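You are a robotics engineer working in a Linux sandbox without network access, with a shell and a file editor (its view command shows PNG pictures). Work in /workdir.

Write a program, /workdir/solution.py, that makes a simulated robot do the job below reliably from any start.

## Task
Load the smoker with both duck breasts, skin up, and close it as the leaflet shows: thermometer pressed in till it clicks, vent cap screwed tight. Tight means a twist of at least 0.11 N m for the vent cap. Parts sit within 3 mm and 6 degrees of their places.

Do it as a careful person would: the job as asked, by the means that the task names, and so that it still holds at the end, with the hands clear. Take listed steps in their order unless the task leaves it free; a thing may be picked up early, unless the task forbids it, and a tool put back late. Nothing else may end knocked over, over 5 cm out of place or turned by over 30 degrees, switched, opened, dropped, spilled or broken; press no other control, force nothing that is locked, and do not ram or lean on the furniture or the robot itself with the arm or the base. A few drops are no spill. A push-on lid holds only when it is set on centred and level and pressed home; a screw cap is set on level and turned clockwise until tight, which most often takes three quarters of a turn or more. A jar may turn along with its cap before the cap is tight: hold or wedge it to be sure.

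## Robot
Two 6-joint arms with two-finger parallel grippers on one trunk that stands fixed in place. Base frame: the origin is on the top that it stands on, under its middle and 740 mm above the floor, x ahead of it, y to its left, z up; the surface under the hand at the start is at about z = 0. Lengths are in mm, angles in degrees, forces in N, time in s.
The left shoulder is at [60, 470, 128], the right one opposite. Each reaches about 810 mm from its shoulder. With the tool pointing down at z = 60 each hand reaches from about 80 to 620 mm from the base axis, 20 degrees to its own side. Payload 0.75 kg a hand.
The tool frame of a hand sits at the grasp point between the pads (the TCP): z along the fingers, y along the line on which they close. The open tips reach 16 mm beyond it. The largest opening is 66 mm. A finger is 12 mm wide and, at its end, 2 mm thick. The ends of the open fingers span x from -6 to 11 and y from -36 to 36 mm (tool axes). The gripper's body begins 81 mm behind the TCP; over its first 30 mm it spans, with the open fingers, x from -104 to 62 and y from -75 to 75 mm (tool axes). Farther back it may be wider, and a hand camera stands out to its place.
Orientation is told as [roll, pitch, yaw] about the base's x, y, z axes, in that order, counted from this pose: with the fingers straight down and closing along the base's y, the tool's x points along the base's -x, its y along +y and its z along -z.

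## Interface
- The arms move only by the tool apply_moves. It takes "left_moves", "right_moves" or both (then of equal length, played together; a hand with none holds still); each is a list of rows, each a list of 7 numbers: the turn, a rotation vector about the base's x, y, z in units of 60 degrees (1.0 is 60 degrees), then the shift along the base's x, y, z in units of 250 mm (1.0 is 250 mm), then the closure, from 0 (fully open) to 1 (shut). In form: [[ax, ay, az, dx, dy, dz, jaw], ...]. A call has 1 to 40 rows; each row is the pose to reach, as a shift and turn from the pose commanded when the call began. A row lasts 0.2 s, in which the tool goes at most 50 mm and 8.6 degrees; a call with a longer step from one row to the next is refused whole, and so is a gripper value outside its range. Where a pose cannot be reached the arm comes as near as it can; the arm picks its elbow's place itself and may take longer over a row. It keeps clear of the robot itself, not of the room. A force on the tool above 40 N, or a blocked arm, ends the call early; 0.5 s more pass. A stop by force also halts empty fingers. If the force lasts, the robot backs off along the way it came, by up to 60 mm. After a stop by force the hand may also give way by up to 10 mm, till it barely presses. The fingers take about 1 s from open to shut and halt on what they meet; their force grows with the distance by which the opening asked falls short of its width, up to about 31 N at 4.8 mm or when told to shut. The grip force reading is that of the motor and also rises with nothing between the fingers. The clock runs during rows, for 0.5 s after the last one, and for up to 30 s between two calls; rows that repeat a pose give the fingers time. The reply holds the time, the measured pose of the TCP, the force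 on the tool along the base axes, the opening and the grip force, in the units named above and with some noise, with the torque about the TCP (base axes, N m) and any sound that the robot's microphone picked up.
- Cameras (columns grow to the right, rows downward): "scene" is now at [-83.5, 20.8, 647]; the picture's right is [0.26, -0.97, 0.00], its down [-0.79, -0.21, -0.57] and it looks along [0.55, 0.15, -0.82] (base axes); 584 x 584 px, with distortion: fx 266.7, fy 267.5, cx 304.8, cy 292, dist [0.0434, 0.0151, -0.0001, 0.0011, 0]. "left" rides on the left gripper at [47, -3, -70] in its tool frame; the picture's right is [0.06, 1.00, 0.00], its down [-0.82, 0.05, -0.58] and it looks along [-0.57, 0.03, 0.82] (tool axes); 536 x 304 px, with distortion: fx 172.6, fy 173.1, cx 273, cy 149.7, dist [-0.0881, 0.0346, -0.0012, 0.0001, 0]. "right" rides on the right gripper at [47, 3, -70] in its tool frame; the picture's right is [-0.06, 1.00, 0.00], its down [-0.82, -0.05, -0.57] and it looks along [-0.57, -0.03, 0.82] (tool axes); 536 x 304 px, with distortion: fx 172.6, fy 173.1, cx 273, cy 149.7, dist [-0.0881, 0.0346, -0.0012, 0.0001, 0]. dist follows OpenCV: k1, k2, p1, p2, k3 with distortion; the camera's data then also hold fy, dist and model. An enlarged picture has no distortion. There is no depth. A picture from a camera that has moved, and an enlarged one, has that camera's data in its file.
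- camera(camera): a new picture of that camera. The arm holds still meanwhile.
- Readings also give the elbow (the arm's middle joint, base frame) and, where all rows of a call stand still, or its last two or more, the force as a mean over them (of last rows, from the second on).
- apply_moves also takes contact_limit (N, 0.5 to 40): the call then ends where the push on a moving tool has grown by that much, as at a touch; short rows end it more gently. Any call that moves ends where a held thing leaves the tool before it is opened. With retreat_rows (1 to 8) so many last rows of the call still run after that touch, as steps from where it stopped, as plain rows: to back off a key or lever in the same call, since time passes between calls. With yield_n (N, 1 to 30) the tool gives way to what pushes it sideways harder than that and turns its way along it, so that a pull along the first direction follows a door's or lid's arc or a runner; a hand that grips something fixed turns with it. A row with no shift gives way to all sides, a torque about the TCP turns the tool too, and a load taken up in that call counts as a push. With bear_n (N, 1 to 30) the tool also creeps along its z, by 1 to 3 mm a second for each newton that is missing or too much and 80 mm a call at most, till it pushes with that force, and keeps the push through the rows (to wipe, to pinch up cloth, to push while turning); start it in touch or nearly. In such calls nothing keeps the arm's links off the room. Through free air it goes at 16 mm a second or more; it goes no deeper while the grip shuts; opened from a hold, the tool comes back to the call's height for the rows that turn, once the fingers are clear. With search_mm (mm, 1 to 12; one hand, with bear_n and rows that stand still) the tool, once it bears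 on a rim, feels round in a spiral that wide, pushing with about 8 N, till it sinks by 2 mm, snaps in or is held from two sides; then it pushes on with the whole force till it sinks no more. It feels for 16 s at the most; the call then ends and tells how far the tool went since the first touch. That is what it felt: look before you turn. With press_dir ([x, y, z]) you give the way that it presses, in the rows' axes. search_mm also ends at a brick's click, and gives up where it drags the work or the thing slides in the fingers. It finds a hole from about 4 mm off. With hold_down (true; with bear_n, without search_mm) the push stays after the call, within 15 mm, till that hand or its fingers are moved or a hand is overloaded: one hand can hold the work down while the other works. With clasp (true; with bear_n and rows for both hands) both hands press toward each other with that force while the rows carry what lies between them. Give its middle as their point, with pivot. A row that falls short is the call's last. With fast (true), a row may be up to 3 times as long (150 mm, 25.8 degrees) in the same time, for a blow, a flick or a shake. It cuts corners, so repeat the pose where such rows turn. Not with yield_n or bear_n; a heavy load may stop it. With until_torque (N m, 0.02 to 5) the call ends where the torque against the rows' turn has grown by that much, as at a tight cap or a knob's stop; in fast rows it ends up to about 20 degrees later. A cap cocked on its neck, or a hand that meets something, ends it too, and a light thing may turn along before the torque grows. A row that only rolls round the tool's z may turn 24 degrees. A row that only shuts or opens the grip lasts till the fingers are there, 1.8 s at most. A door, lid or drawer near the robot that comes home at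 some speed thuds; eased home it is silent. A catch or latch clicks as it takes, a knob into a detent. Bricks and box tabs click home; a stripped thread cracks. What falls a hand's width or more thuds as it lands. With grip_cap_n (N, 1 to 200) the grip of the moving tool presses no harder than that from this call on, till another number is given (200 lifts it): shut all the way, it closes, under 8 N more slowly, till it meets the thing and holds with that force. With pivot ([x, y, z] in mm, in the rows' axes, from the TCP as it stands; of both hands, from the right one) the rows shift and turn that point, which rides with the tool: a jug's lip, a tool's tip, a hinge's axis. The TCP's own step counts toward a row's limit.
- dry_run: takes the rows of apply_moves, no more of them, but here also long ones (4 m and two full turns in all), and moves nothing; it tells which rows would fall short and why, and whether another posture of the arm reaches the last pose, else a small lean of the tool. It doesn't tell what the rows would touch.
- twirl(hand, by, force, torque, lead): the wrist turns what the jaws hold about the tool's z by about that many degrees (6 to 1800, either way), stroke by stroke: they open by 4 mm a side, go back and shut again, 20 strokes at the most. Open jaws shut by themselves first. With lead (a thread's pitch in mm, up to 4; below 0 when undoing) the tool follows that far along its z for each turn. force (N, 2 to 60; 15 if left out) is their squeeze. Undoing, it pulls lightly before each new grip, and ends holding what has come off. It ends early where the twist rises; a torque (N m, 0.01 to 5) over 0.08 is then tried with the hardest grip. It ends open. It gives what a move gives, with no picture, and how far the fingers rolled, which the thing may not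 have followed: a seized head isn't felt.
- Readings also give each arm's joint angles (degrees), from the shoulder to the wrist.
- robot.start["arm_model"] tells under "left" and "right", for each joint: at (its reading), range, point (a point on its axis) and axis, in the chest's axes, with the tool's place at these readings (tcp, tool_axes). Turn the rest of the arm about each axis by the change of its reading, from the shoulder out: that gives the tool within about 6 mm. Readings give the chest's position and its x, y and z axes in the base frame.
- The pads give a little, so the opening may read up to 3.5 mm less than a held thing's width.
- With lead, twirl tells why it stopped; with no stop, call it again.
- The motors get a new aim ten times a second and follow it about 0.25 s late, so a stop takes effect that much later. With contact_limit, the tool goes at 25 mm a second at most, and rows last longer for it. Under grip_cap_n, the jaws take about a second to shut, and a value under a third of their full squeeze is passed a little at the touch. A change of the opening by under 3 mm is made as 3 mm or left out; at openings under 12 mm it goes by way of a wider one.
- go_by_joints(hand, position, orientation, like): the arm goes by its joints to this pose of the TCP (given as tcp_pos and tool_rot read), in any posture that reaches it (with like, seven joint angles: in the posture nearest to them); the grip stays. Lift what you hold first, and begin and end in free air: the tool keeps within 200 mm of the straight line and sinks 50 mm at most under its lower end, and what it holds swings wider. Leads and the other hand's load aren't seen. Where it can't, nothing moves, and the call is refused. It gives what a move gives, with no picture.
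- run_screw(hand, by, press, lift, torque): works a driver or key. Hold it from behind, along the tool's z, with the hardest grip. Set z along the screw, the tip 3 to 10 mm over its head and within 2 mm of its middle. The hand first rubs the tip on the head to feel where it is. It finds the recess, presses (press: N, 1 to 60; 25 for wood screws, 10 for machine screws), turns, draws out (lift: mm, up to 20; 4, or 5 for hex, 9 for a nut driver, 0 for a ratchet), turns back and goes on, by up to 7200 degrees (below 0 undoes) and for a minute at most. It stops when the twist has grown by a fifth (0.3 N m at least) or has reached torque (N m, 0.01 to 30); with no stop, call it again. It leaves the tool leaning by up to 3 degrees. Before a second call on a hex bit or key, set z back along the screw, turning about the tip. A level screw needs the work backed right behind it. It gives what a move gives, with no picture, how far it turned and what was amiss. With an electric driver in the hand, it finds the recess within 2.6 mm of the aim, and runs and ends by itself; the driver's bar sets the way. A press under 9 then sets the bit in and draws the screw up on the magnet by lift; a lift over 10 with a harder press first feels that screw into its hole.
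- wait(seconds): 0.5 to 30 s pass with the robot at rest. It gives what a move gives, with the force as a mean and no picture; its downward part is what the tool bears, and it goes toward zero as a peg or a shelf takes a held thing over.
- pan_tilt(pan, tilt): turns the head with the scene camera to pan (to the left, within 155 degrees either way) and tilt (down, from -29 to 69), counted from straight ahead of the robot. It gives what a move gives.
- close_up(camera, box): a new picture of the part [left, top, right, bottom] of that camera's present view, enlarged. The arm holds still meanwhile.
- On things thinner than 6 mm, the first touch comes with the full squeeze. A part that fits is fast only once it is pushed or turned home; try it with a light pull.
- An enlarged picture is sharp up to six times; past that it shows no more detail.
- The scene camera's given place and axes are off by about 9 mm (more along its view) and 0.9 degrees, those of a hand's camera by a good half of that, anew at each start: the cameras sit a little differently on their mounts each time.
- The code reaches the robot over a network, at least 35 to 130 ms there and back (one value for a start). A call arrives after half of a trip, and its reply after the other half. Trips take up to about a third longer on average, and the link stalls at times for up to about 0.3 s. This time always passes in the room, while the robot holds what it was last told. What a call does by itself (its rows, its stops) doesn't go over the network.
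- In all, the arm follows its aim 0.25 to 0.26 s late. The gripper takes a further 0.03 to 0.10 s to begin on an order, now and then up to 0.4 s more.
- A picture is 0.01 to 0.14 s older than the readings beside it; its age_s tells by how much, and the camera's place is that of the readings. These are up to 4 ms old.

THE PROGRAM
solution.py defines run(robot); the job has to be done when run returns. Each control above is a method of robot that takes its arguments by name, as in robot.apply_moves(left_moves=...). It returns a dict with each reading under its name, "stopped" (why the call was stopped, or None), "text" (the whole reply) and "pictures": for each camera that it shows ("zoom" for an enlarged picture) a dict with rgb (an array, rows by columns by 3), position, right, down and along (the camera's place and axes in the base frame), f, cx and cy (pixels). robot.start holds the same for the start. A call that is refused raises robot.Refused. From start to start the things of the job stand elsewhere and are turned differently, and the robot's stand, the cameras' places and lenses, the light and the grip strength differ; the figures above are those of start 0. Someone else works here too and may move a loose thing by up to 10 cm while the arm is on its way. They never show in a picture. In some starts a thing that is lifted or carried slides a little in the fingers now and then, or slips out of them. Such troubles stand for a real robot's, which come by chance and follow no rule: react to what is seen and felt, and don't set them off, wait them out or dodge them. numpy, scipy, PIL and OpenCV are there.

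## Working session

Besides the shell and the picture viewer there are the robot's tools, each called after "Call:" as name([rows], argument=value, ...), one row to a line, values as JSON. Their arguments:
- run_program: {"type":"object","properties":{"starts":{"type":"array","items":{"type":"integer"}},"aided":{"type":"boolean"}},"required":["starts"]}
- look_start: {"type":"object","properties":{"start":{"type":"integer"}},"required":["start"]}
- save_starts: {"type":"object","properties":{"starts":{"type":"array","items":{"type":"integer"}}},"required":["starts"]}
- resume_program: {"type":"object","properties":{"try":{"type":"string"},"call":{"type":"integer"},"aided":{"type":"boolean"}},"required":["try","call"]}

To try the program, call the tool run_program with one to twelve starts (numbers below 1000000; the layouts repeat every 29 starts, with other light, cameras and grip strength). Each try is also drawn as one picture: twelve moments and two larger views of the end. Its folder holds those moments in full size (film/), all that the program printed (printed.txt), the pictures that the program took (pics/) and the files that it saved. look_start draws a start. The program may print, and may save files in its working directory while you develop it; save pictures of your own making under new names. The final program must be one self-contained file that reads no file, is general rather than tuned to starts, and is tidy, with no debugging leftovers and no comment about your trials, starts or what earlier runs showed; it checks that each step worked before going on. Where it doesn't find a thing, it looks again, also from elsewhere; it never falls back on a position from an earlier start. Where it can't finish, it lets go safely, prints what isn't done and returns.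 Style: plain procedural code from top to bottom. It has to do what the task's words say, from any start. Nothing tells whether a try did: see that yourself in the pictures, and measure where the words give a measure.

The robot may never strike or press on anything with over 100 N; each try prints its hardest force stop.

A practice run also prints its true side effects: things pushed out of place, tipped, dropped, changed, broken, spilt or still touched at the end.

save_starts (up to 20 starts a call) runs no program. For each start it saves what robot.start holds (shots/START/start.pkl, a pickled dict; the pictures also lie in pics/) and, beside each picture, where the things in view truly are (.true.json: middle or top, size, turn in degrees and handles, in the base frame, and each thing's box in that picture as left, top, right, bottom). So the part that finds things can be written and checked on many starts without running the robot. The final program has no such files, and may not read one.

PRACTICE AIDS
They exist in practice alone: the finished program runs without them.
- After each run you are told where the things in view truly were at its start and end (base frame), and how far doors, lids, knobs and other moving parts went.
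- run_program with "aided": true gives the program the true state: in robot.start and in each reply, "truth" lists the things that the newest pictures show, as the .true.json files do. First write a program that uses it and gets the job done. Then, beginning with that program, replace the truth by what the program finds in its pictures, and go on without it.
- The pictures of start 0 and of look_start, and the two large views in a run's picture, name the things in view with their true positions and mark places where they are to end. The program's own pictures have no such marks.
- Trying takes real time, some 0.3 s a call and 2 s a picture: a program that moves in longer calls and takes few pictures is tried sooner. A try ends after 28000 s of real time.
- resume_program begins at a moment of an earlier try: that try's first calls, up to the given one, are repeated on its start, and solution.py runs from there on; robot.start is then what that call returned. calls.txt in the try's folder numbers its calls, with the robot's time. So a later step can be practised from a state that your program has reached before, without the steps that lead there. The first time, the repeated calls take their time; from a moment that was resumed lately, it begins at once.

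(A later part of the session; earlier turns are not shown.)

```bash
cd /workdir/dev; cat src/65_search.py src/70_act.py
```

```text
# ---------------------------------------------------------------- searching

SEARCH_ORDER = ('lid', 'tray', 'rack', 'duck1', 'duck2', 'cup', 'cap', 'puck', 'thermometer')
PAN_SLACK = [10, 10, 0.3, 0.15, 0.15, 3]
LEAST_WORTH = {'cup': 0.42, 'puck': 0.25, 'cap': 0.3, 'thermometer': 0.22}


def centre(name):
    return carry(where(name), middle_of(kind_of(name)))


def level_at(name, point):
    """The height at which a part would rest at a point."""
    carrier, _, z = SEATS[kind_of(name)]
    return BOARD / 2 if off_pan(point) > 0 else z if carrier == 'pan' else 98


def adopt(name, camera, worth, T):
    """Believe a match if it is good enough."""
    if worth < LEAST_WORTH.get(name, 0.4):
        return False
    if name == 'puck' and T[2, 2] < 0:
        T = T @ shift(*2 * middle_of(name)) @ turn(x=180)
    set_part(name, T, FALLEN_SLACK if name in state['fallen'] else slack(kind_of(name)) + [8, 8, 0, 0, 0, 0])
    look(camera, name)
    return True


def best_match(matches):
    return max(matches, key=lambda match: match[0])


def seat_match(name, pictures, camera):
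    """The worth and the pose of the best match for a part in its seat."""
    loose = name == 'thermometer'
    starts = [(0, where(SEATS[kind_of(name)][0]) @ seat @ shift(z=10 * loose)) for seat in seats(name)[:4]]
    worth, T = best_pose(name, pictures, camera, starts, np.array([2, 2, 2 + 5 * loose, 2, 2, 2]))
    return worth + 0.03, T


def find_pan(pictures, camera):
    """Find the pan, with all that is in it, in pictures from one place."""
    top = 'lid' if 'lid' in state['fitted'] else 'pan'
    former = where('pan') if 'pan' in state['poses'] else None
    near = () if former is None else (former[:3, 3], 280)
    worth, T = detect(top, pictures, camera, ['leaflet'], SEATS['lid'][2] * (top == 'lid'), *near)
    if worth < 0.3:
        return False
    yaw = 0 if former is None else yaw_of(former)
    set_part('pan', shift(*T[:2, 3]) @ turn(z=yaw + (yaw_of(T) - yaw + 90) % 180 - 90), PAN_SLACK)
    if look(camera, 'pan')[0]:
        return True
    if former is None:
        del state['poses']['pan'], state['parent']['pan']
    else:
        set_part('pan', former, PAN_SLACK)
    return False


def locate_pan(pictures):
    """Make sure where the pan stands: from the head, or else from a hand high over the table."""
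    if 'pan' in state['poses'] and look('scene', 'pan')[0] or find_pan(pictures, 'scene'):
        return True
    for y in (150, -50):
        hand = vantage('pan', np.array([340, y, 0]), 280)
        found = hand and find_pan([snap(hand)], hand)
        if hand:
            park(hand)
        if found:
            return True
    return False


def take_stock(suspect=None):
    """Look over the whole table for the pan, for the suspect part and for those that aren't where they were."""
    for hand in HANDS:
        park(hand)
    pictures = survey()
    if not locate_pan(pictures):
        return False
    if 'leaflet' not in state['fixtures']:
        map_table(pictures)
    loose = [name for name in SEARCH_ORDER if name not in state['fitted'] and not holder(name)]
    lost = [name for name in loose if name == suspect or name not in state['poses'] or look('scene', name)[0] is False]
    last = {name: (where(name), centre(name)) for name in lost if name in state['poses']}
    for name in last:
        del state['poses'][name], state['parent'][name]
    for name in lost:
        matches = [detect(name, pictures, 'scene', [*state['poses'], 'leaflet'])]
        if name == suspect and name in last and matches[0][0] < 0.58:
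            state['fallen'].add(name)
            matches.append(hunt(name, pictures, 'scene', last[name][1], 150, state['before']))
            middle = where('pan')[:3, 3]
            matches.append(detect(name, pictures, 'scene', ['duck1', 'duck2'], level_at(name, middle), middle, 200))
            matches.append(seat_match(name, pictures, 'scene'))
        if not adopt(name, 'scene', *best_match(matches)) and name in last:
            set_part(name, last[name][0], slack(kind_of(name)))
    if 'holder' not in state['fixtures'] and 'thermometer' in state['poses']:
        worth, T = detect('holder', pictures, 'scene', [*state['poses'], 'leaflet'], BOARD)
        state['fixtures']['holder'] = SOLIDS['holder'], shift(*(T if worth > 0.5 else where('thermometer'))[:2, 3], BOARD)
    return True


def vantage(name, point, height):
    """Take the best placed hand to where its camera sees a point at a slant. Gives that hand."""
    marks, options = point + BALL * [20, 20, 4], []
    screens = [(SOLIDS[kind_of(other)], inv(where(other))) for other in state['poses'] if other != name]
    for hand, azimuth, lean in itertools.product(HANDS, range(0, 360, 20), (0, -15, 15, -30, 30)):
        T = shift(*point) @ turn(z=azimuth) @ turn(y=lean) @ DOWN @ shift(0.63 * height, 0, -height)
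        cost = strain(hand, T) + norm(point - SHOULDER[hand]) / 150 + (lean / 15) ** 2
        if cost < np.inf and not load_of(hand):
            eye = (T @ state['mount'][hand])[:3, 3]
            unseen = sum(hidden(solids, carry(view, eye), carry(view, marks)).mean() for solids, view in screens)
            options.append((cost + 20 * unseen, hand, T))
    for _, hand, T in sorted(options, key=lambda option: option[0]):
        if clearance(hand, gripper_cloud(66), [T]) > 15:
            make_room(hand)
            arrived = travel(hand, T)
            set_jaw(hand, 66)
            return hand if arrived else None
    return None


def inspect(name, point, height=90):
    """Look for a part round a point with a hand's camera, and learn how it lies."""
    kind, hand = kind_of(name), vantage(name, point, height)
    if hand is None:
        return False
    if name in state['fallen'] and name in state['poses'] and kind not in ROUND and look(hand, name)[0]:
        return True
    for margin in (1.2 * height, 30):
        pictures, radius = [snap_around(hand, point[None], size_of(kind) + margin)], size_of(kind) + margin + 10
        matches = [detect(name, pictures, hand, ['duck1', 'duck2'] * (kind == 'duck'), level_at(name, point), point, radius)]
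        if name in state['fallen'] and kind in ROUND:
            matches.append(hunt(name, pictures, hand, point, min(margin, 70)))
        worth, T = best_match(matches)
        if T is None:
            return False
        point = carry(T, middle_of(kind))
    return adopt(name, hand, worth, T)


def locate(name):
    """Make sure where a loose part lies, and if it is lost look for it all round the pan."""
    if name in state['poses']:
        plain = kind_of(name) not in ROUND and name not in state['fallen'] and state['setbacks'] < 2
        if plain and look('scene', name)[0] or inspect(name, centre(name), 90 if kind_of(name) in ROUND else 150):
            return True
        del state['poses'][name], state['parent'][name]
    pan = where('pan')[:3, 3]
    for x, y in ((100, 190), (100, -190), (0, 0), (-150, 200), (-150, -200), (0, 420), (0, -420)):
        point = pan + [x, y, 10]
        if inspect(name, point + [0, 0, level_at(name, point)], 170):
            return kind_of(name) not in ROUND or inspect(name, centre(name))
    return False


def calibrate_arm(hand):
    """Learn an arm's errors from views of the pan."""
    middle = where('pan')[:3, 3]
    bearing = np.degrees(np.arctan2(*(middle - SHOULDER[hand])[1::-1]))
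    for swing, height in ((0, 200), (60 * np.sign(bearing), 170)):
        if not (travel(hand, shift(*middle[:2], height) @ turn(z=bearing - swing) @ shift(x=-30) @ DOWN) and look(hand, 'pan')[0]):
            return False
    return True


# ---------------------------------------------------------------- taking and putting

# Per kind: the heights over its seat of the last pause and of the release, and its weight.
LOWERING = {'cup': (9, -0.5, 0.8), 'puck': (14, -0.5, 0.2), 'tray': (5, 1, 4), 'rack': (5, 1, 2), 'duck': (7, 2, 2),
            'lid': (11, -0.5, 4), 'cap': (12, -0.5, 0.3), 'thermometer': (36, 20, 0.5)}
# Per kind: how far it may seem to be off its seat, sideways, upward and by angle.
LIMITS = {'cup': (3.5, 3, 5), 'puck': (4, 5, 7), 'tray': (2.3, 2.8, 4), 'rack': (2.3, 2.8, 4), 'duck': (2.5, 4, 4.5),
          'lid': (3, 2.2, 3), 'cap': (2.5, 3, 5), 'thermometer': (2.5, 23.5, 10)}
UNGUIDED = ('tray', 'rack', 'duck')


def calibrate_fingers(hand):
    """Find the hand camera's place from the fingers' edges."""
    views = []
    for width in (26, 66):
        edges = finger_edges(set_jaw(hand, width))
        views += [(snap(hand, box), edges) for box in (None, (170, 90, 375, 207))]
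    state['mount'][hand] = inv(read_pose(state['reply'], hand)) @ camera_pose(views[-1][0])
    return measure_fingers(hand, views)


def holds(name):
    hand = holder(name)
    if hand is None or state['drive'][hand]['emptied']:
        return False
    width = grip_of(name, state['poses'][name])[0]
    return max(width - 6, 1.2) < state['reply'][hand + '_width'] < width + 3


def close_in(name, hand, grasp):
    """Bring the open fingers round a part under the hand's camera. Fails if the part isn't there any more."""
    make_room(hand)
    if not travel(hand, where(name) @ grasp @ shift(z=-70)):
        return False
    set_jaw(hand, grip_of(name, grasp)[2])
    if not (look(hand, name)[0] or holder(name) and look('scene', name)[0]):
        return False
    for _ in range(3):
        align(hand, where(name) @ grasp @ shift(z=-32), 1.5, 1.5)
        loosen(name, [1, 1, 0.3, 0.3, 0.3, 1])
        if look(hand, name)[0] is False:
            return False
        miss = apart(where(hand), where(name) @ grasp @ shift(z=-32))[0]
        if miss < 2.5:
            break
    if miss > 5 or not glide(hand, where(name) @ grasp, step=12, free=False):
        return False
    look(hand, name)
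    goal = where(name) @ grasp
    if apart(where(hand), goal)[0] > 1.5:
        align(hand, shift(z=where(hand)[2, 3] - goal[2, 3]) @ goal, 1.2, 2.5)
    return apart(where(hand), goal)[0] < 6


def back_off(hand, length):
    glide(hand, within_reach(hand, where(hand) @ shift(z=-length)), step=14)


def take(name, hand, grasp):
    """Grip a part and lift it, or take it over from the other hand."""
    giver, lift, near = holder(name), hover_height(name, where(name)), close_in(name, hand, grasp)
    width, squeeze, opening, _ = grip_of(name, grasp)
    if not near or not max(width - 6, 1.2) < set_jaw(hand, 0, grip_cap_n=squeeze) < width + 3:
        state['failures'].append((hand, where(name) @ grasp))
        set_jaw(hand, opening, grip_cap_n=200)
        back_off(hand, 50)
        return False
    state['drive'][hand]['emptied'] = False
    state['fallen'].discard(name)
    set_part(name, where(name), [1.2, 1.2, 1.0, 2, 2.5, 2], hand)
    expect_load(hand, LOWERING[kind_of(name)][2])
    if giver:
        set_jaw(giver, state['reply'][giver + '_width'] + 24, grip_cap_n=200)
        back_off(giver, 60)
        park(giver)
    else:
        rise(hand, lift)
    if holds(name):
        look(hand, name)
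    return holds(name)


def offset(name, target):
    """How far a part is from its target: sideways, upward and by angle."""
    T = inv(target) @ where(name)
    return norm(T[:2, 3]), T[2, 3], tilt_of(T) if kind_of(name) in ROUND else apart(target, where(name))[1]


def misfit(name):
    """The offset of a part from its nearest seat."""
    targets = [where(SEATS[kind_of(name)][0]) @ seat for seat in seats(name)]
    return offset(name, min(targets, key=lambda target: sum(apart(target, where(name)))))


def rise(hand, height):
    glide(hand, within_reach(hand, shift(z=height) @ where(hand)), step=14)


def let_go(name, carrier=None):
    hand, opening = holder(name), grip_of(name, state['poses'][name])[3]
    set_part(name, where(name), [2, 2, 2, 2, 2, 1.5], carrier)
    set_jaw(hand, opening, grip_cap_n=200)
    rise(hand, max(hover_height(name, where(name)), 40))


def set_down(name, T):
    """Lay a held part on the table."""
    hand = holder(name)
    for lift in (35, 10, LOWERING[kind_of(name)][1] if kind_of(name) in UNGUIDED else 0):
        goal = shift(z=lift) @ T @ inv(state['poses'][name])
        if not ((travel(hand, goal) if lift > 20 else glide(hand, goal, step=8, free=lift > 5)) and holds(name)):
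            return False
        if lift > 5:
            loosen(name, [0.6, 0.1, 0.6, 0.2, 1.2, 0.4])
            look(hand, name)
            look('scene', name)
    let_go(name)
    set_part(name, shift(*where(name)[:2, 3], T[2, 3]) @ shift(*-T[:3, 3]) @ T, slack(kind_of(name)))
    return True


def hand_over(name, T):
    """Offer a held part at a pose in the air, and take it there with the other hand."""
    giver = holder(name)
    make_room(giver)
    if not (travel(giver, T @ inv(state['poses'][name])) and holds(name)):
        return False
    look(giver, name)
    look('scene', name)
    cost, hand, grasp, _ = best_way(name, where(name), [HANDS[giver == 'left']], grasps(kind_of(name)), seat_targets(name))
    return cost < np.inf and take(name, hand, grasp)


def watch(name, carrier):
    """Look at a held part and at its carrier. Tells whether both are about where they were expected."""
    loosen(name, [0.6, 0.1, 0.6, 0.2, 1.2, 0.4])
    answers = list(zip(look(holder(name), carrier, name), look('scene', carrier, name)))
    return all(any(pair) for pair in answers)


def steer(name, carrier, seat, lift, near):
    """Bring a held part to this height over its seat, which is given in the carrier's frame."""
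    hand = holder(name)
    for _ in range(5):
        goal = shift(z=lift) @ where(carrier) @ seat @ inv(state['poses'][name])
        align(hand, goal, near * 0.7, 1.5 if kind_of(name) in ROUND else 0.8, state['poses'][name][:3, 3])
        if not (holds(name) and watch(name, carrier)):
            return False
        side, up, angle = offset(name, where(carrier) @ seat)
        if side < near and abs(up - lift) < 2 * near and angle < 2:
            break
    return side < 2 * near


def put(name, seat):
    """Lower a held part on to its seat."""
    hand, carrier, (pause, release, _) = holder(name), SEATS[kind_of(name)][0], LOWERING[kind_of(name)]

    def goal(lift):
        return shift(z=lift) @ where(carrier) @ seat @ inv(state['poses'][name])

    hover = hover_height(name, where(carrier) @ seat)
    make_room(hand)
    if not (travel(hand, goal(hover)) and holds(name) and watch(name, carrier) and steer(name, carrier, seat, hover, 1.6)):
        return False
    for _ in range(4):
        if not (glide(hand, goal(pause), step=12) and steer(name, carrier, seat, pause, 0.9)):
            return False
        if kind_of(name) in UNGUIDED:
            return steer(name, carrier, seat, release, 0.9)
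        for sway in (0, 1.5, 2.5):
            bottom = goal(release - sway)
            round_about = [shift(sway * np.cos(a), sway * np.sin(a)) @ bottom for a in np.arange(14) * np.pi / 6 if sway]
            move(hand, straight(where(hand), bottom) + round_about + [bottom] * bool(sway), step=6, free=False)
            if not (holds(name) and watch(name, carrier)):
                return False
            side, up, _ = offset(name, where(carrier) @ seat)
            if (np.array([side, up]) < LIMITS[name][:2]).all():
                return True
            if side > 3.5:
                break
    return False


def in_place(name, excess=0.0):
    """Look at a part from the head, and tell whether it is within its limits; None if it is out of sight."""
    kind = kind_of(name)
    carrier, _, z = SEATS[kind]
    seen = look('scene', carrier, name)[1]
    if kind in UNGUIDED and abs(misfit(name)[1]) < 4.5 and tilt_of(where(name)) < 6:
        assume_level(name, carrier, z)
        loosen(name, [1.5, 1.5, 0, 0, 0, 1])
        look('scene', carrier, name)
    within = (np.array(misfit(name)) < np.array(LIMITS[kind]) + excess).all() and misfit(name)[1] > -6
    return seen if within else False


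def seated(name, hand):
    """Look at a part that was put in, first with this hand's camera, and tell whether it sits in its place."""
    set_jaw(hand, 66)
    near = look(hand, SEATS[kind_of(name)][0], name)[1]
    park(hand)
    far = in_place(name)
    return bool(far or near and (np.array(misfit(name)) < LIMITS[kind_of(name)]).all())
```

```bash
cd /workdir/dev; cat src/80_close.py src/90_run.py; cat harness.py exp12.py lg.py ed.py
```

```text
# ---------------------------------------------------------------- pressing and screwing

def press_thermometer():
    """Push the dial straight down with the shut fingertips till it clicks."""
    name, options = 'thermometer', []

    def pose(way, tip):
        return shift(*carry(where(name), np.array([0, 0, 49.7]))) @ way @ shift(*-tip)

    for hand, azimuth, lean in itertools.product(HANDS, range(0, 360, 15), [*range(-46, -5, 4), *range(6, 47, 4)]):
        way = turn(z=azimuth) @ turn(y=lean) @ DOWN
        tip = min(FINGER[:2], key=lambda corner: carry(way, corner)[2])
        T = pose(way, tip)
        cost = max(strain(hand, shift(z=z) @ T) for z in (-15, 40)) + (lean / 12) ** 2 + (joints(hand, T)[3] / 8) ** 2
        options.append((cost, hand, way, tip))
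    cost, hand, way, tip = min(options, key=lambda option: option[0])
    if cost == np.inf:
        return False
    make_room(hand)
    travel(hand, shift(z=40) @ pose(way, tip))
    set_jaw(hand, 66)
    if not look(hand, 'lid', name)[1]:
        return False
    set_jaw(hand, 0, grip_cap_n=200)
    align(hand, shift(z=5) @ pose(way, tip), 1.0, 2.0, tip)
    glide(hand, shift(z=-2) @ pose(way, tip), step=5, free=False)
    state['heard'].clear()
    touch = carry(where(hand), tip)
    outward = unit((touch - SHOULDER[hand]) * [1, 1, 0])
    for force, sway in itertools.product(range(9, 46, 3), (0, 0.12, -0.12)):
        q = state['q'][hand]
        pushed = send(hand, [q + lag(hand, q, np.zeros(6)) + give(hand, q, force * (sway * outward - [0, 0, 1]), tip)], step=8)
        if not pushed or state['heard'] or norm((carry(where(hand), tip) - touch)[:2]) > 8:
            break
    if state['heard'] and pushed:
        q = state['q'][hand]
        send(hand, [q + lag(hand, q, np.zeros(6)) + give(hand, q, [0, 0, -force], tip)], step=8)
    sunk = touch[2] - carry(where(hand), tip)[2]
    rise(hand, 45)
    set_jaw(hand, 66)
    clicked = bool({'click', 'snap'} & set(state['heard']))
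    set_part(name, where('lid') @ seats(name)[0] if clicked else where(name) @ shift(z=-sunk / 2), [1, 1, 4, 2, 2, 1], 'lid')
    seen = look(hand, 'lid', name)[1]
    return clicked and seen is not False and misfit(name)[1] < 4


def twist_felt(hand):
    return -np.array(state['reply'][hand + '_moment']) @ where(hand)[:3, 2]


def screw_stroke(hand):
    """Turn the held cap clockwise as far as the wrist goes. Tells whether it came tight; None if it went wrong."""
    drive, firm = state['drive'][hand], 0
    while state['q'][hand][5] < 148:
        turned = send(hand, [drive['command'] + [0, 0, 0, 0, 0, 3 if firm else 8]])
        if not turned or state['reply'][hand + '_width'] < GRIPS['cap'][1] - 5:
            return None
        firm = firm + 1 if twist_felt(hand) > 0.15 else 0
        if firm >= 2 and twist_felt(hand) > 0.3 or firm >= 7:
            return True
    return False


def tighten_cap():
    """Turn the cap clockwise, stroke by stroke, till it is tight."""
    name = 'cap'
    set_part(name, shift(*where(name)[:3, 3]), [1, 1, 1, 0.5, 0.5, 0], 'lid')
    options = [(strain(hand, where(name) @ way, 0) + abs(joints(hand, where(name) @ way)[5] + 145) / 10, hand, way)
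               for hand in HANDS for way in (grasp_pose(name, azimuth, 0) for azimuth in range(0, 360, 5))]
    cost, hand, way = min(options, key=lambda option: option[0])
    if cost == np.inf:
        return False
    tight = False if close_in(name, hand, way) else None
    for _ in range(10):
        if tight is not False:
            break
        set_jaw(hand, 0, grip_cap_n=200)
        tight = screw_stroke(hand)
        set_jaw(hand, 50, grip_cap_n=200)
        if tight is False:
            send(hand, [state['drive'][hand]['command'] + [0, 0, 0, 0, 0, -145 - state['q'][hand][5]]])
            loosen(name, [0.5, 0.5, 1, 0.3, 0.3, 0])
            if not (look(hand, name)[0] and align(hand, where(name) @ way, 1.2, 2.0)):
                tight = None
    rise(hand, 45)
    set_jaw(hand, 66)
    loosen(name, [1, 1, 1.5, 1, 1, 0])
    seen = look(hand, 'lid', name)[1]
    side, up, angle = misfit(name)
    return bool(tight) and seen is not False and side < 3 and up < -1 and angle < 5


# ---------------------------------------------------------------- the job

FINISH = {'thermometer': press_thermometer, 'cap': tighten_cap}
NEIGHBOURS = {'rack': ('tray',), 'duck1': ('rack',), 'duck2': ('rack', 'duck1')}
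RESTING_ON = {'tray': ('rack',), 'rack': ('duck2', 'duck1')}


def advance(name, aside=False):
    """Bring a part one leg nearer to its seat, or lay it aside. Tells whether that went as planned."""
    carrier, _, z = SEATS[kind_of(name)]
    if not holder(name):
        leg = plan(name, aside) if locate(name) else None
        if not (leg and take(name, *leg[:2])):
            return False
    leg = plan(name, aside) or plan(name, True)
    if leg is None:
        return False
    hand, grasp, goal, T = leg
    if not {'seat': put, 'table': set_down, 'hand': hand_over}[goal](name, T):
        if holds(name):
            state['failures'].append((hand, (where(carrier) @ T if goal == 'seat' else T) @ grasp))
        return False
    if goal != 'seat':
        return True
    let_go(name, carrier)
    T = inv(where(carrier)) @ where(name)
    loose = name == 'thermometer'
    set_part(name, where(carrier) @ shift(*T[:2, 3], z + 14 * loose) @ turn(z=yaw_of(T)), [2, 2, 2 + 2 * loose, 2, 2, 1.5], carrier)
    if seated(name, hand):
        state['fitted'].add(name)
    return name in state['fitted']


def recover(name):
    """After a leg that failed: get clear, and see where everything is now. Tells whether the pan was found."""
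    hand = holder(name)
    state['setbacks'] += 1
    if holds(name):
        rise(hand, hover_height(name, where(name)))
    if holds(name) and travel(hand, shift(260, 0.88 * SHOULDER[hand][1], 200) @ shift(*-where(hand)[:3, 3]) @ where(hand)):
        anchor(hand, links(hand, state['q'][hand])[2])
        loosen(name, [3, 0.3, 3, 1, 6, 2])
        look(hand, name)
    if hand and not holds(name):
        let_go(name)
        state['fallen'].add(name)
        T = where(name)
        set_part(name, shift(*T[:2, 3], level_at(name, T[:3, 3])) @ turn(z=yaw_of(T)), FALLEN_SLACK)
    return take_stock(name) or take_stock(name)


def install(name):
    for hand in HANDS:
        park(hand)
    state.update(before=survey(), failures=[], setbacks=0)
    for _ in range(14):
        if name not in state['fitted']:
            if advance(name):
                continue
        elif name not in FINISH or FINISH[name]():
            return True
        elif take_stock() and in_place(name, 2) is not False:
            continue
        state['fitted'].discard(name)
        if not recover(name):
            return False
        if name in state['poses'] and not holder(name) and misfit(name)[0] < 8 and in_place(name, min(0.2 * state['setbacks'] - 0.2, 0.6)):
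            set_part(name, where(name), [1, 1, 1, 1, 1, 1], SEATS[kind_of(name)][0])
            state['fitted'].add(name)
    return False


def lay_aside(name):
    state['fitted'].discard(name)
    for _ in range(4):
        if advance(name, aside=True):
            return True
        recover(name)
    return False


def mend_contents(last):
    """If the last part shifted one next to it, take that one back, and take out what lies on it. Gives the parts to put in again."""
    for name in NEIGHBOURS.get(last, ()) if state['setbacks'] else ():
        loosen(name, [1.5, 1.5, 0, 0, 0, 1])
        if name in state['fitted'] and in_place(name, 0.9) is False:
            removed = [other for other in RESTING_ON.get(name, ()) if other in state['fitted'] and lay_aside(other)]
            state['fitted'].discard(name)
            return [name, *reversed(removed)]
    return []


def prepare():
    """Get to know the cameras, the arms and the table."""
    for hand in HANDS:
        anchor(hand, WAITING[hand])
    if not (all(calibrate_fingers(hand) or calibrate_fingers(hand) for hand in HANDS) and (take_stock() or take_stock())):
        return False
    for hand in HANDS:
        make_room(hand)
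        if not (calibrate_arm(hand) or take_stock() and calibrate_arm(hand)):
            return False
    return True


def clear_hands():
    """Lay down whatever is still held, and take both hands away."""
    for hand in HANDS:
        for name in load_of(hand):
            if not lay_aside(name) and holder(name):
                let_go(name)
        park(hand)


def run(robot):
    begin(robot)
    todo = list(PARTS[1:])
    try:
        for _ in range(20 if prepare() else 0):
            if not (todo and install(todo[0])):
                break
            todo = mend_contents(todo[0]) + todo[1:]
    except robot.Refused as refusal:
        print('A call was refused:', refusal)
    clear_hands()
    print('Not done: ' + ', '.join(todo) if todo else 'The smoker is loaded and closed.')
from off import *
LOG=open('log.txt','w'); N=[0]; VIEWS=[]
os.makedirs('ov',exist_ok=True)
def pr(*a): print(f"[{state['reply'].get('t',0):.0f}]",*a,file=LOG,flush=True)
def f1(v): return ' '.join(f'{x:.1f}' for x in np.ravel(v))
def wrap(name,after):
    g=getattr(P,name)
    def w(*a,**k):
        r=g(*a,**k); after(r,*a,**k); return r
    setattr(P,name,w); globals()[name]=w
_fit=P.fit; LAST={}
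def fitw(views,T,root,*a,**k):
    r=_fit(views,T,root,*a,**k); LAST.update(T0=T,T=T@twist(root@r[0]),sup=r[2],m=norm(r[0]),d=root@r[0]); return r
P.fit=fitw
_snap=P.snap
def snapw(cam,box=None):
    p=_snap(cam,box); N[0]+=1; p['no']=N[0]; return p
P.snap=snapw
def m_after(r,p,cam,name,*a,**k):
    q=LAST['sup'].mean() if len(LAST['sup']) else 0; sc=screens_for(name,cam+' camera')
    if 'no' not in p: return
    pr(f"  see#{p['no']} {cam[0]} {name} {'ok' if r else 'FAIL' if r is False else 'none'} q{q:.2f} n{len(LAST['sup'])} m{LAST['m']:.1f} d {f1(LAST['d'])}")
    p['ov']=overlay(p,kind_of(name),LAST['T'],sc,im=p.get('ov'),col=(0,0,255) if 'ov' not in p else (0,255,0))
    im=p['ov'].copy(); cv2.putText(im,f"#{p['no']} {name} {q:.2f} t{state['reply'].get('t',0):.0f}",(4,16),0,.5,(0,255,255),1); cv2.imwrite(f"ov/{p['no']:03d}.jpg",im)
    VIEWS.append(dict(no=p['no'],name=name,cam=cam,T=LAST['T'],T0=LAST['T0'],q=q,ok=bool(r),sc=sc,f=p['f'],cx=p['cx'],cy=p['cy'],mask=np.packbits(p['mask']<1e4),held=holder(name),W=where(name)))
wrap('measure',m_after)
DRV=[]
def r_after(r,reply):
    if 'drive' in state: DRV.append({h:(state['drive'][h].get('command',state['q'][h]).copy(),state['q'][h].copy(),reply[h+'_wrist_force'],reply[h+'_moment'],reply['t']) for h in HANDS})
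    if reply.get('stopped'): pr('  STOP',reply['stopped'])
    t=reply.get('text','')
    for l in t.split('\n'):
        if any(w in l.lower() for w in('heard','short','felt')): pr('  TEXT',l[:200])
wrap('note_reply',r_after)
_sj=P.set_jaw
def set_jaw(h,w,**k):
    T=where(h); r=_sj(h,w,**k); pr(f"  jaw {h[0]} {w:.0f} -> {r} F{state['reply'][h+'_gripper_force']} moved {f1((where(h)-T)[:3,3])}"); return r
P.set_jaw=set_jaw
wrap('offset',lambda r,n,T: pr('  off',n,f1(r),'xy',f1((inv(where('pan'))@where(n))[:2,3]),'F',(state['reply'][holder(n)+'_wrist_force'][2],round(state['errors'][SLOT[holder(n)][16]],2)) if holder(n) else ''))
for n in('take','put','calibrate_fingers','calibrate_arm','close_in','set_down','hand_over','seated','inspect','locate','take_stock','locate_pan','press_thermometer','tighten_cap','screw_stroke','recover','install','in_place','lay_aside'):
    wrap(n,lambda r,*a,n=n,**k: pr(n.upper(),*[x for x in a if isinstance(x,str)],r,f'cpu {time.process_time():.0f}'))
P.FINISH.update(thermometer=P.press_thermometer,cap=P.tighten_cap)
wrap('travel',lambda r,h,T: r or pr('TRAVEL',h,False))
wrap('plan',lambda r,n,*a: pr('PLAN',n,*((r[0],r[2],f'lean {tilt_of(r[1]@DOWN):.0f}',f1(r[3][:3,3]),f'{yaw_of(r[3]):.0f}') if r else ['none'])))
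def d_after(r,n,pics,cam,*a):
    pr('  detect',n,cam,f"#{pics[0].get('no')} {r[0]:.2f}",*([f1(r[1][:3,3]),f'yaw {yaw_of(r[1]):.0f} tilt {tilt_of(r[1]):.0f}'] if r[1] is not None else []))
wrap('detect',d_after)
TRACE=[0]
def s_after(r,h,*a,**k):
    if TRACE[0]:
        R=state['reply']; pr('    R',f1(where(h)[:3,3]),'F',R[h+'_wrist_force'],'Mz %.3f'%P.twist_felt(h),'q5 %.0f'%state['q'][h][5],'w',R[h+'_width'],R[h+'_gripper_force'])
wrap('send',s_after)
def traced(n):
    g=getattr(P,n)
    def w(*a):
        TRACE[0]=1; r=g(*a); TRACE[0]=0; return r
    setattr(P,n,w); return w
traced('screw_stroke'); P.FINISH['thermometer']=traced('press_thermometer')
def dump(): pickle.dump(VIEWS,open('views.pkl','wb')); pickle.dump(DRV,open('drv.pkl','wb'))
def report(robot,only=None,far=125):
    r=robot.close_up(camera='scene',box=[0,0,584,584]); N[0]+=1
    if not r.get('truth'): return
    tr=truths(r['truth']); pan=truepose(tr['pan'])
    for n,t in tr.items():
        d=inv(pan)@truepose(t); d=d if abs(yaw_of(inv(pan)@where('pan')))<90 else turn(z=180)@d
        if n!='pan' and norm(d[:2,3])<far and (only is None or kind_of(only)==kind_of(n)): pr('TRUE',n,f1(d[:3,3]),f"yaw {yaw_of(d):.0f} tilt {t['tilt']}",'| believed',*([f1((inv(where('pan'))@where(only or n))[:3,3]),f'tilt {tilt_of(where(only or n)):.0f}'] if (only or n) in state['poses'] else []))
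wrap('hunt',lambda r,n,pics,cam,*a: pr('  hunt',n,cam,f"#{pics[0].get('no')} {r[0]:.2f}",*([f1(r[1][:3,3]),f'yaw {yaw_of(r[1]):.0f} tilt {tilt_of(r[1]):.0f}'] if r[1] is not None else [])))
wrap('mend_contents',lambda r,*a: r and pr('MEND',r,False))

def keep_state(tag): pickle.dump({k:v for k,v in state.items() if k not in('robot','lens','before','reply')}|{'reply':{k:v for k,v in state['reply'].items() if k!='pictures'}},open(f"state_{tag}.pkl",'wb'))
wrap('plan',lambda r,n,*a: r or keep_state(f"{n}_{state['reply'].get('t',0):.0f}"))
from harness import *
import harness,traceback
def run(robot):
    if type(robot).__name__!='Mock':
        wrap('seated',lambda r,*a: report(robot,a[0])); wrap('recover',lambda r,*a: report(robot,a[0],1e4))
    try: P.run(robot); report(robot)
    except Exception: pr(traceback.format_exc())
    pr('END',sorted(state['fitted']),f'cpu {time.process_time():.0f}'); dump()
# python lg.py RUN [START]: short log
import sys,glob,re
for d in sorted(glob.glob(f'/workdir/runs/{sys.argv[1]}_start{sys.argv[2] if len(sys.argv)>2 else "*"}')):
    s=int(d.split('start')[1]); L=open(d+'/log.txt').read(); out=[]; TR={}; last=None
    for l in L.split('\n'):
        m=re.match(r'\[(\d+)\] +(.*)',l)
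        if not m: continue
        t,w=m.group(1),m.group(2).split()
        if not w: continue
        if w[0]=='PLAN': last=w
        if w[0]=='TAKE' and 'True' in w: out.append(f"{w[1][:2]}{w[1][-1] if 'duck' in w[1] else ''}:{w[2][0]}{last[5] if len(last)>5 else ''}")
        if w[0] in('SET_DOWN','HAND_OVER') and 'True' in w: out.append('>')
        if w[0]=='STOP': out.append(f"[{t} {'SLIP' if 'left the' in l else 'STOP '+l.split('): ')[-1][:44]}]")
        if w[0]=='TEXT' and 'snap' not in l: out.append(f"[{t} {l.split('TEXT')[1][-60:].strip() if 'reach' in l else w[-1]}]")
        if w[0].isupper() and ('False' in w or 'None' in w or 'none' in w) and w[0] not in('RECOVER',) and not(w[0]=='SCREW_STROKE' and 'False' in w): out.append(f"[{t} {' '.join(w[:w.index('cpu')-1] if 'cpu' in w else w).lower()}]")
        if w[0]=='TRUE': TR[w[1]]=w[2:]
        if w[0]=='END': out.append(f'END t{t} cpu{w[-1]}')
    print(f'== {s} L{s%29}',' '.join(out)[:900])
    print('     ',' | '.join(f"{n[:3]} {float(v[0]):.0f},{float(v[1]):.0f},{float(v[2]):.0f}"+(f" y{(int(v[4])+90)%180-90}" if n[:3] in('tra','rac','duc','lid') else '')+(f" t{v[6]}" if v[6]!='0' else '') for n,v in TR.items()))
    if 'Traceback' in L: print(L[L.index('Traceback'):][-700:])
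def sub(f,a,b,n=1):
    p='/workdir/dev/src/'+f; s=open(p).read()
    assert s.count(a)>=1 and (n==0 or s.count(a)==n),(f,a[:60],s.count(a)); open(p,'w').write(s.replace(a,b))
def func(f,name,new):
    import re
    p='/workdir/dev/src/'+f; s=open(p).read(); m=re.search(r'^def %s\(.*?(?=^\S|\Z)'%name,s,re.S|re.M); assert m,name
    open(p,'w').write(s[:m.start()]+(new.strip('\n')+'\n\n\n' if new else '')+s[m.end():])
```

```bash
cd /workdir/dev; python lg.py 026; grep -v 'see#\|  off\|  jaw' ../runs/026_start232/log.txt | awk -F'[][]' '$2>700' | cut -c1-170 | head -90
```

```text
== 221 L18 cu:l0 pu:l0 tr:l0 ra:l0 du1:r32 du2:r16 > du2:l24 li:r32 th:r16 ca:l0 END t744 cpu56
      cup -1,-1,4 | puc 0,-1,10 | tra -1,1,30 y0 | rac 0,-1,34 y-1 | duc -52,-1,62 y-2 | duc 49,-0,62 y-1 | lid -0,1,88 y0 | the -98,2,72 | cap 88,0,98
== 222 L19 cu:l0 pu:l0 tr:l0 ra:l0 du1:r0 du2:r24 [359 in_place duck2] [359 seated duck2 right] [359 in_place duck2] du2:l0 li:r8 th:r0 ca:r24 END t742 cpu69
      cup 1,1,4 | puc 0,0,10 | tra 1,0,30 y0 | rac 1,-1,34 y0 | duc 50,-3,62 y-1 | duc -50,-2,62 y-2 | lid -1,-1,88 y0 | the 97,-1,72 | cap -89,-1,98
== 223 L20 cu:l0 pu:l0 [157 close_in tray left] [160 take tray left] tr:l0 ra:l0 [248 put rack] du1:r16 [350 in_place duck1] [350 seated duck1 right] [350 in_place duck1] du1:l0 du2:r16 > du2:l16 [489 put duck2] [496 plan duck2 none] [496 plan duck2 none] [512 plan duck2 none] [512 plan duck2 none] [529 plan duck2 none] [529 plan duck2 none] [545 plan duck2 none] [545 plan duck2 none] [561 plan duck2 none] [561 plan duck2 none] [577 plan duck2 none] [577 plan duck2 none] [593 plan duck2 none] [593 plan duck2 none] [633 in_place rack] du2:l8 > du1:l0 > [689 mend ['rack', 'duck1', 'duck2'] false] ra:l0 du1:l0 du2:l0 li:r24 th:r48 ca:r8 END t1224 cpu186
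      cup -0,-1,4 | puc 0,0,10 | tra -1,0,30 y0 | rac 0,0,34 y-1 | duc -48,1,62 y-4 | duc 50,0,62 y-3 | lid -0,1,88 y-1 | the 98,0,72 | cap -88,2,98
== 224 L21 cu:l0 pu:l0 tr:l0 ra:l0 du1:r24 du2:r16 > du2:l16 li:r32 th:r164 th:l164 > [601 in_place thermometer] [601 seated thermometer left] [601 in_place thermometer] th:l0 ca:l8 END t936 cpu70
      cup -0,-1,4 | puc -0,-1,10 | tra -1,0,30 y0 | rac 0,0,34 y0 | duc -50,-1,62 y-2 | duc 49,1,62 y-2 | lid 1,-0,88 y0 | the 99,-1,72 | cap -87,0,98
== 225 L22 cu:l0 pu:l0 tr:l0 ra:l0 du1:r16 > du1:l0 du2:r16 > du2:l0 li:r40 th:r8 > th:l32 ca:r16 END t871 cpu80
      cup -1,-1,4 | puc -1,-2,10 | tra 1,-1,30 y0 | rac -1,-0,34 y0 | duc -51,1,62 y-2 | duc 49,0,62 y-2 | lid -0,-0,88 y-1 | the 98,-1,72 | cap -88,2,98
== 226 L23 cu:l0 pu:l0 tr:l0 ra:l8 du1:r8 du2:l16 [413 put duck2] li:r16 [498 put lid] [513 put lid] > li:r16 [572 put lid] [586 put lid] > [636 SLIP] [636 take lid left] li:r16 [678 put lid] th:r32 ca:r8 END t1031 cpu79
      cup -1,0,4 | puc -2,0,10 | tra -0,0,30 y0 | rac -1,1,34 y0 | duc -48,1,62 y-1 | duc 50,1,62 y-1 | lid -0,0,88 y-1 | the 98,-1,72 | cap -88,2,98
== 227 L24 cu:l8 pu:l16 tr:l8 [219 in_place tray] [219 seated tray left] [219 plan tray none] [253 plan tray none] [288 plan tray none] [321 plan tray none] [355 plan tray none] [401 close_in tray right] [404 take tray right] [422 plan tray none] [460 plan tray none] [496 plan tray none] [531 plan tray none] [557 in_place tray] tr:r8 ra:l13 du1:r0 du2:r8 li:r8 th:r16 ca:r0 END t1164 cpu306
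      cup 0,-1,4 | puc 0,-1,10 | tra 2,0,30 y0 | rac 1,0,34 y0 | duc -50,-0,62 y-1 | duc 50,-1,62 y-1 | lid 1,0,88 y0 | the 99,1,72 | cap -88,1,98
== 228 L25 cu:l0 pu:l0 tr:l0 ra:l0 du1:r16 du2:l24 li:r24 th:r16 ca:r32 [510 put cap] END t739 cpu51
      cup -1,-1,4 | puc -0,-2,10 | tra 1,-0,30 y0 | rac -0,-0,34 y0 | duc -49,-1,62 y-1 | duc 50,2,62 y-1 | lid -1,1,88 y0 | the -98,1,72 | cap 88,1,98
== 229 L26 [69 close_in cup left] [72 take cup left] cu:l8 pu:l8 tr:l8 ra:l8 du1:r8 du2:r24 li:r16 th:r164 th:l163 > ca:r8 END t748 cpu54
      cup -1,-1,4 | puc -1,-1,10 | tra 2,-1,30 y0 | rac 0,-1,34 y0 | duc -50,-1,62 y-1 | duc 50,-0,62 y-2 | lid 0,0,88 y0 | the 98,1,72 | cap -88,-0,98
== 230 L27 cu:l0 pu:l0 tr:l0 ra:l0 du1:r0 du2:r32 li:r8 th:r0 ca:r32 END t758 cpu52
      cup 1,-1,4 | puc 1,-0,10 | tra 0,0,30 y0 | rac 0,0,34 y-1 | duc 51,-1,62 y-1 | duc -51,-1,62 y-1 | lid -1,-1,88 y0 | the 97,-1,72 | cap -89,-1,98
== 231 L28 cu:l0 > cu:r0 pu:l16 tr:l16 ra:l19 du1:r0 du2:r0 li:r0 th:r0 ca:r8 END t694 cpu55
      cup -1,-1,4 | puc 1,-2,10 | tra 2,-2,30 y0 | rac 2,-0,34 y0 | duc -49,-1,62 y-2 | duc 51,-1,62 y-1 | lid 0,-1,88 y0 | the 98,-2,72 | cap -89,-1,98
== 232 L0 cu:l0 pu:l0 tr:l0 ra:l0 du1:r8 > du1:l0 du2:l0 [341 SLIP] [341 travel left false] [341 put duck2] du2:l0 [405 in_place duck1] [405 mend ['duck1'] false] [411 plan duck1 none] [451 plan duck1 none] [489 plan duck1 none] [531 close_in duck1 left] [534 take duck1 left] [564 close_in duck1 left] [567 take duck1 left] [601 close_in duck1 left] [604 take duck1 left] [629 close_in duck1 left] [632 take duck1 left] [661 close_in duck1 left] [664 take duck1 left] du1:l0 li:l32 [754 STOP the force on the tool passed its limit at 40] [754 travel left false] [754 put lid] [759 STOP the force on the tool passed its limit at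 40] [759 travel left false] [763 STOP the force on the tool passed its limit at 40] [763 travel left false] [763 put lid] [765 STOP the force on the tool passed its limit at 40] [767 STOP the force on the tool passed its limit at 40] [767 travel left false] [771 STOP the force on 
      cup -0,1,4 | puc -0,2,10 | tra 0,-1,30 y0 | rac 2,1,34 y1 | duc -49,2,62 y-1 | duc 139,-69,45 y-86 t99 | lid -1,-0,88 y0 | the 52,-70,148 t180
[701] TAKE duck1 left True cpu 223
[701] PLAN duck1 left seat lean 1 -50.0 0.0 62.0 0
[723] PUT duck1 True cpu 224
[737] IN_PLACE duck1 True cpu 225
[737] SEATED duck1 left True cpu 225
[737] TRUE duck2 -49.9 2.6 62.0 yaw 179 tilt 0 | believed -50.3 1.4 62.6 tilt 1
[737] INSTALL duck1 True cpu 225
[737] IN_PLACE rack True cpu 225
[737] LOCATE lid True cpu 225
[737] PLAN lid left seat lean 32 0.0 0.0 87.5 0
[749] CLOSE_IN lid left True cpu 226
[753] TAKE lid left True cpu 226
[753] PLAN lid left seat lean 32 0.0 0.0 87.5 0
[754]   STOP stopped in row 3 (left hand): the force on the tool passed its limit at 40 N (the readings are from after the stop); the commanded pose is now the measured o
[754] TRAVEL left False
[754] PUT lid False cpu 226
[759]   STOP stopped in row 7 (left hand): the force on the tool passed its limit at 40 N (the readings are from after the stop); the commanded pose is now the measured o
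[759] TRAVEL left False
[759] LOCATE_PAN True cpu 226
[759] TAKE_STOCK lid True cpu 226
[759] RECOVER lid True cpu 226
[759] TRUE lid 382.9 64.0 69.5 yaw -3 tilt 1 | believed 383.6 63.8 71.7 tilt 1
[759] PLAN lid left seat lean 32 0.0 0.0 87.5 180
[763]   STOP stopped in row 8 (left hand): the force on the tool passed its limit at 40 N (the readings are from after the stop); the commanded pose is now the measured o
[763] TRAVEL left False
[763] PUT lid False cpu 227
[765]   STOP stopped in row 8 (left hand): the force on the tool passed its limit at 40 N (the readings are from after the stop); the commanded pose is now the measured o
[767]   STOP stopped in row 9 (left hand): the force on the tool passed its limit at 40 N (the readings are from after the stop); the commanded pose is now the measured o
[767] TRAVEL left False
[767] LOCATE_PAN True cpu 227
[767] TAKE_STOCK lid True cpu 227
[767] RECOVER lid True cpu 227
[767] TRUE lid 381.9 64.1 87.5 yaw -3 tilt 1 | believed 381.8 63.1 84.1 tilt 1
[767] PLAN lid left seat lean 32 0.0 0.0 87.5 0
[771]   STOP stopped in row 10 (left hand): the force on the tool passed its limit at 40 N (the readings are from after the stop); the commanded pose is now the measured 
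[771] TRAVEL left False
[771] PUT lid False cpu 227
[774]   STOP stopped in row 12 (left hand): the force on the tool passed its limit at 40 N (the readings are from after the stop); the commanded pose is now the measured 
[777]   STOP stopped in row 9 (left hand): the force on the tool passed its limit at 40 N (the readings are from after the stop); the commanded pose is now the measured o
[777] TRAVEL left False
[777] LOCATE_PAN True cpu 227
[777] TAKE_STOCK lid True cpu 228
[777] RECOVER lid True cpu 228
[777] TRUE lid 378.8 62.3 99.5 yaw -3 tilt 0 | believed 378.1 60.6 96.6 tilt 1
[777] PLAN lid left seat lean 32 0.0 0.0 87.5 180
[783]   STOP stopped in row 21 (left hand): the force on the tool passed its limit at 40 N (the readings are from after the stop); the commanded pose is now the measured 
[783] TRAVEL left False
[783] PUT lid False cpu 228
[786]   STOP stopped in row 13 (left hand): the force on the tool passed its limit at 40 N (the readings are from after the stop); the commanded pose is now the measured 
[790]   STOP stopped in row 14 (left hand): the force on the tool passed its limit at 40 N (the readings are from after the stop); the commanded pose is now the measured 
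[790] TRAVEL left False
[790] LOCATE_PAN True cpu 228
[790] TAKE_STOCK lid True cpu 228
[790] RECOVER lid True cpu 228
[790] TRUE lid 359.3 53.3 102.5 yaw -1 tilt 6 | believed 357.3 51.3 99.8 tilt 8
[790] PLAN lid left table lean 32 170.0 0.0 9.0 -90
[795]   STOP stopped in row 12 (left hand): the force on the tool passed its limit at 40 N (the readings are from after the stop); the commanded pose is now the measured 
[795] TRAVEL left False
[795] SET_DOWN lid False cpu 229
[796]   STOP stopped in row 5 (left hand): the force on the tool passed its limit at 40 N (the readings are from after the stop); the commanded pose is now the measured o
[798]   STOP stopped in row 4 (left hand): the force on the tool passed its limit at 40 N (the readings are from after the stop); the commanded pose is now the measured o
[798] TRAVEL left False
[798]   detect pan scene #457 0.27 344.1 249.5 -1.2 yaw 3 tilt 1
[805]   detect pan right #466 0.48 364.0 282.9 -1.2 yaw 91 tilt 1
[812] LOCATE_PAN True cpu 232
[812] TAKE_STOCK lid True cpu 232
[812] RECOVER lid True cpu 232
[812] TRUE lid 351.9 46.6 18.5 yaw 0 tilt 3 | believed 346.3 45.2 13.9 tilt 14
[812] PLAN lid left seat lean 32 0.0 0.0 87.5 0
[815]   STOP stopped in row 7 (left hand): the force on the tool passed its limit at 40 N (the readings are from after the stop); the commanded pose is now the measured o
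[815] TRAVEL left False
[815] PUT lid False cpu 233
[826]   STOP stopped in row 37 (left hand): the held thing left the tool; the commanded pose is now the measured one
[826] TRAVEL left False
[833]   detect pan scene #471 0.56 333.8 435.7 -0.3 yaw 90 tilt 0
[833] LOCATE_PAN True cpu 235
[833]   detect lid scene #471 0.72 290.9 161.9 11.4 yaw -91 tilt 8
[833]   detect cap scene #471 0.71 283.7 22.4 3.6 yaw 0 tilt 1
[833] TAKE_STOCK lid True cpu 237
[833] RECOVER lid True cpu 237
[833] TRUE lid 271.7 -36.3 11.5 yaw 0 tilt 8 | believed 273.4 -42.6 12.7 tilt 8
[844] INSPECT lid True cpu 237
[844] LOCATE lid True cpu 237
[844] PLAN lid left seat lean 0 0.0 0.0 87.5 0
[851] CLOSE_IN lid left True cpu 238
[854] TAKE lid left True cpu 238
[854] PLAN lid left seat lean 0 0.0 0.0 87.5 0
[902] PUT lid False cpu 241
[906] LOCATE_PAN True cpu 242
[906] TAKE_STOCK lid True cpu 242
```

```bash
cd /workdir/dev; cat t12.py; python t12.py ../runs/026_start232 left 745 830; grep -n "stopped\|force on" ../runs/026_start232/calls.txt | head -5; sed -n 1,5p ../runs/026_start232/calls.txt | cut -c1-250
```

```text
from off import *
D=pickle.load(open(f'/workdir/runs/{sys.argv[1]}/drv.pkl','rb')); h=sys.argv[2]
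for d in D:
    c,q,F,M,t=d[h]
    if float(sys.argv[3])<=t<=float(sys.argv[4]):
        T=links(h,q)[2]; print(f'{t:.0f}',T[:3,3],'span %.0f'%norm(T[:3,3]-HAND*T[:3,2]-SHOULDER[h]),'q',np.round(q),'c-q',c-q,'F',F)
746 [421.3 -60.9 100.4] span 555 q [-55.  41.  59.  -4.  49.   8.] c-q [ 0.1 -0.3 -0.6 -0.4 -0.4  0.3] F [-11.3, 14.9, -3.3]
747 [431.6 -78.5  67.5] span 566 q [-55.  47.  53.  -4.  48.   8.] c-q [-0.1 -0.3 -1.4 -0.1 -0.1 -0.5] F [-11.3, 17.2, -0.7]
749 [440.8 -92.7  42.8] span 578 q [-55.  53.  46.  -3.  48.   7.] c-q [-0.1 -0.4 -1.   0.1  0.1 -0.5] F [-12.8, 19.3, -1.3]
751 [440.8 -92.9  42.7] span 579 q [-55.  54.  45.  -3.  49.   6.] c-q [-0.  -0.6 -0.3 -0.4 -0.5  0.4] F [-8.3, 11.9, 2.0]
753 [439.8 -92.5  58.6] span 584 q [-55.  54.  42.  -3.  53.   6.] c-q [ 0.  -5.4 -1.4  0.1  0.2 -0.2] F [4.7, -6.2, -13.3]
754 [438.  -89.4  55.2] span 584 q [-55.  53.  42.  -3.  54.   6.] c-q [ 33.2 -70.   86.1 -23.4 -13.7  46. ] F [-0.7, 2.0, -1.3]
757 [441.6 -95.8 104.4] span 594 q [-55.  53.  34.  -3.  60.   5.] c-q [ 0.1 -4.7  2.3  0.  -1.  -0.2] F [-0.1, 0.5, -10.7]
759 [443.6 -97.  109.4] span 594 q [-55.  53.  34.  -3.  60.   6.] c-q [ 66.5 -94.8 101.2 -27.7  15.6  70.5] F [-6.4, 10.4, -6.2]
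763 [440.2 -93.5 106.9] span 594 q [-55.  53.  34.  -3.  62.   6.] c-q [   7.7  -31.3   27.9    8.9   35.7 -100.7] F [2.1, -4.0, -0.6]
765 [441.2 -95.3 120.6] span 597 q [-55.  53.  31.  -3.  63.   5.] c-q [ 0.  -6.4 -0.7  0.   2.4 -0.3] F [-15.7, 22.1, -8.6]
767 [443.  -95.4 121.7] span 597 q [-55.  53.  31.  -3.  63.   6.] c-q [ 33.  -83.1  98.9 -18.   -6.3  40.1] F [-16.2, 22.2, -9.9]
771 [441.3 -93.3 126.3] span 598 q [-55.  53.  30.  -3.  65.   5.] c-q [ 21.5 -59.7  87.9 -18.4 -27.4  34.2] F [-16.2, 22.9, -9.2]
774 [439.5 -91.6 135.6] span 600 q [-55.  54.  27.  -3.  68.   5.] c-q [ 0.  -8.5  4.2  0.1 -0.6 -0.4] F [6.5, -9.6, 0.7]
777 [440.5 -92.1 134. ] span 599 q [-55.  53.  28.  -3.  67.   6.] c-q [ 10.3 -54.7  76.2  -6.  -18.4  14.5] F [6.6, -11.3, 0.2]
783 [430.8 -73.9 180.6] span 605 q [-55.  53.  18.  -2.  79.   2.] c-q [  3.9 -25.3  32.8   5.1   8.2 -58.6] F [-7.8, 11.7, -7.0]
786 [431.3 -74.1 160.8] span 604 q [-55.  54.  20.  -2.  79.   3.] c-q [ -0.  -15.2  12.   -0.1  -3.3   0.2] F [-1.7, 3.0, -1.8]
790 [432.4 -74.7 136.4] span 603 q [-55.  55.  22.  -2.  77.   3.] c-q [  1.9 -26.3  35.5  -0.9 -13.9   3.1] F [-0.5, 0.9, -5.5]
795 [431.  -76.9 136.8] span 603 q [-56.  55.  22.  -1.  77.   2.] c-q [ -7.9 -27.9  48.1   8.3 -25.7 -13.2] F [-2.4, 3.7, -2.1]
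796 [430.8 -75.8 103.7] span 602 q [-56.  57.  24.  -1.  75.   2.] c-q [ -0.  -13.9   7.2   0.   -0.7  -0. ] F [0.2, 0.1, -1.7]
798 [428.5 -71.6  71.6] span 600 q [-55.  58.  28.  -1.  74.   2.] c-q [  5.8 -45.1  61.1  -2.4 -20.1   7.8] F [-10.8, 15.8, -5.1]
804 [425.7 -68.4  50.8] span 596 q [-56.  58.  32.  -1.  72.   2.] c-q [ 0.1  0.1 -3.8 -0.1  2.2  0. ] F [10.1, -15.5, -3.6]
805 [425.7 -68.4  50.9] span 596 q [-56.  58.  32.  -1.  72.   2.] c-q [ 0.1  0.1 -3.7 -0.1  2.2  0. ] F [8.2, -12.8, -4.2]
811 [425.7 -68.6  51.5] span 596 q [-56.  58.  32.  -1.  71.   2.] c-q [ 0.1  0.1 -3.8 -0.1  2.3  0. ] F [6.7, -11.1, -4.3]
812 [425.7 -68.6  51.6] span 596 q [-56.  58.  32.  -1.  72.   2.] c-q [ 0.1  0.1 -3.8 -0.1  2.2  0. ] F [6.5, -9.3, -5.4]
815 [425.6 -68.1  49.6] span 596 q [-55.  58.  32.  -1.  71.   2.] c-q [ 31.7 -72.   94.6 -25.4 -30.8  49.3] F [-4.8, 7.2, -2.3]
817 [422.6 -63.8  61.1] span 596 q [-56.  57.  32.  -1.  73.   2.] c-q [ 0.1 -5.9 -1.5 -0.3  1.  -0.2] F [17.0, -25.3, -13.8]
826 [276.3 366.8 130.4] span 283 q [-19. -27. 136.  -9.  61.  42.] c-q [ 15.9 -11.3  -6.6  -5.4  16.6  13.9] F [2.1, -0.1, 1.3]
828 [276.4 366.9 130.3] span 282 q [-19. -27. 136.  -9.  61.  42.] c-q [ 0.   0.  -0.  -0.   0.1 -0.2] F [-0.5, -1.7, -0.6]
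830 [277.6 366.4 172.5] span 312 q [-19. -29. 129.  -8.  69.  40.] c-q [ 0.3 -0.8 -1.2 -0.2  0.9  0.2] F [1.0, 0.9, -6.9]
1 1.3 s go_by_joints
2 2.6 s go_by_joints
3 4.0 s apply_moves
4 4.1 s close_up
5 4.2 s close_up
```

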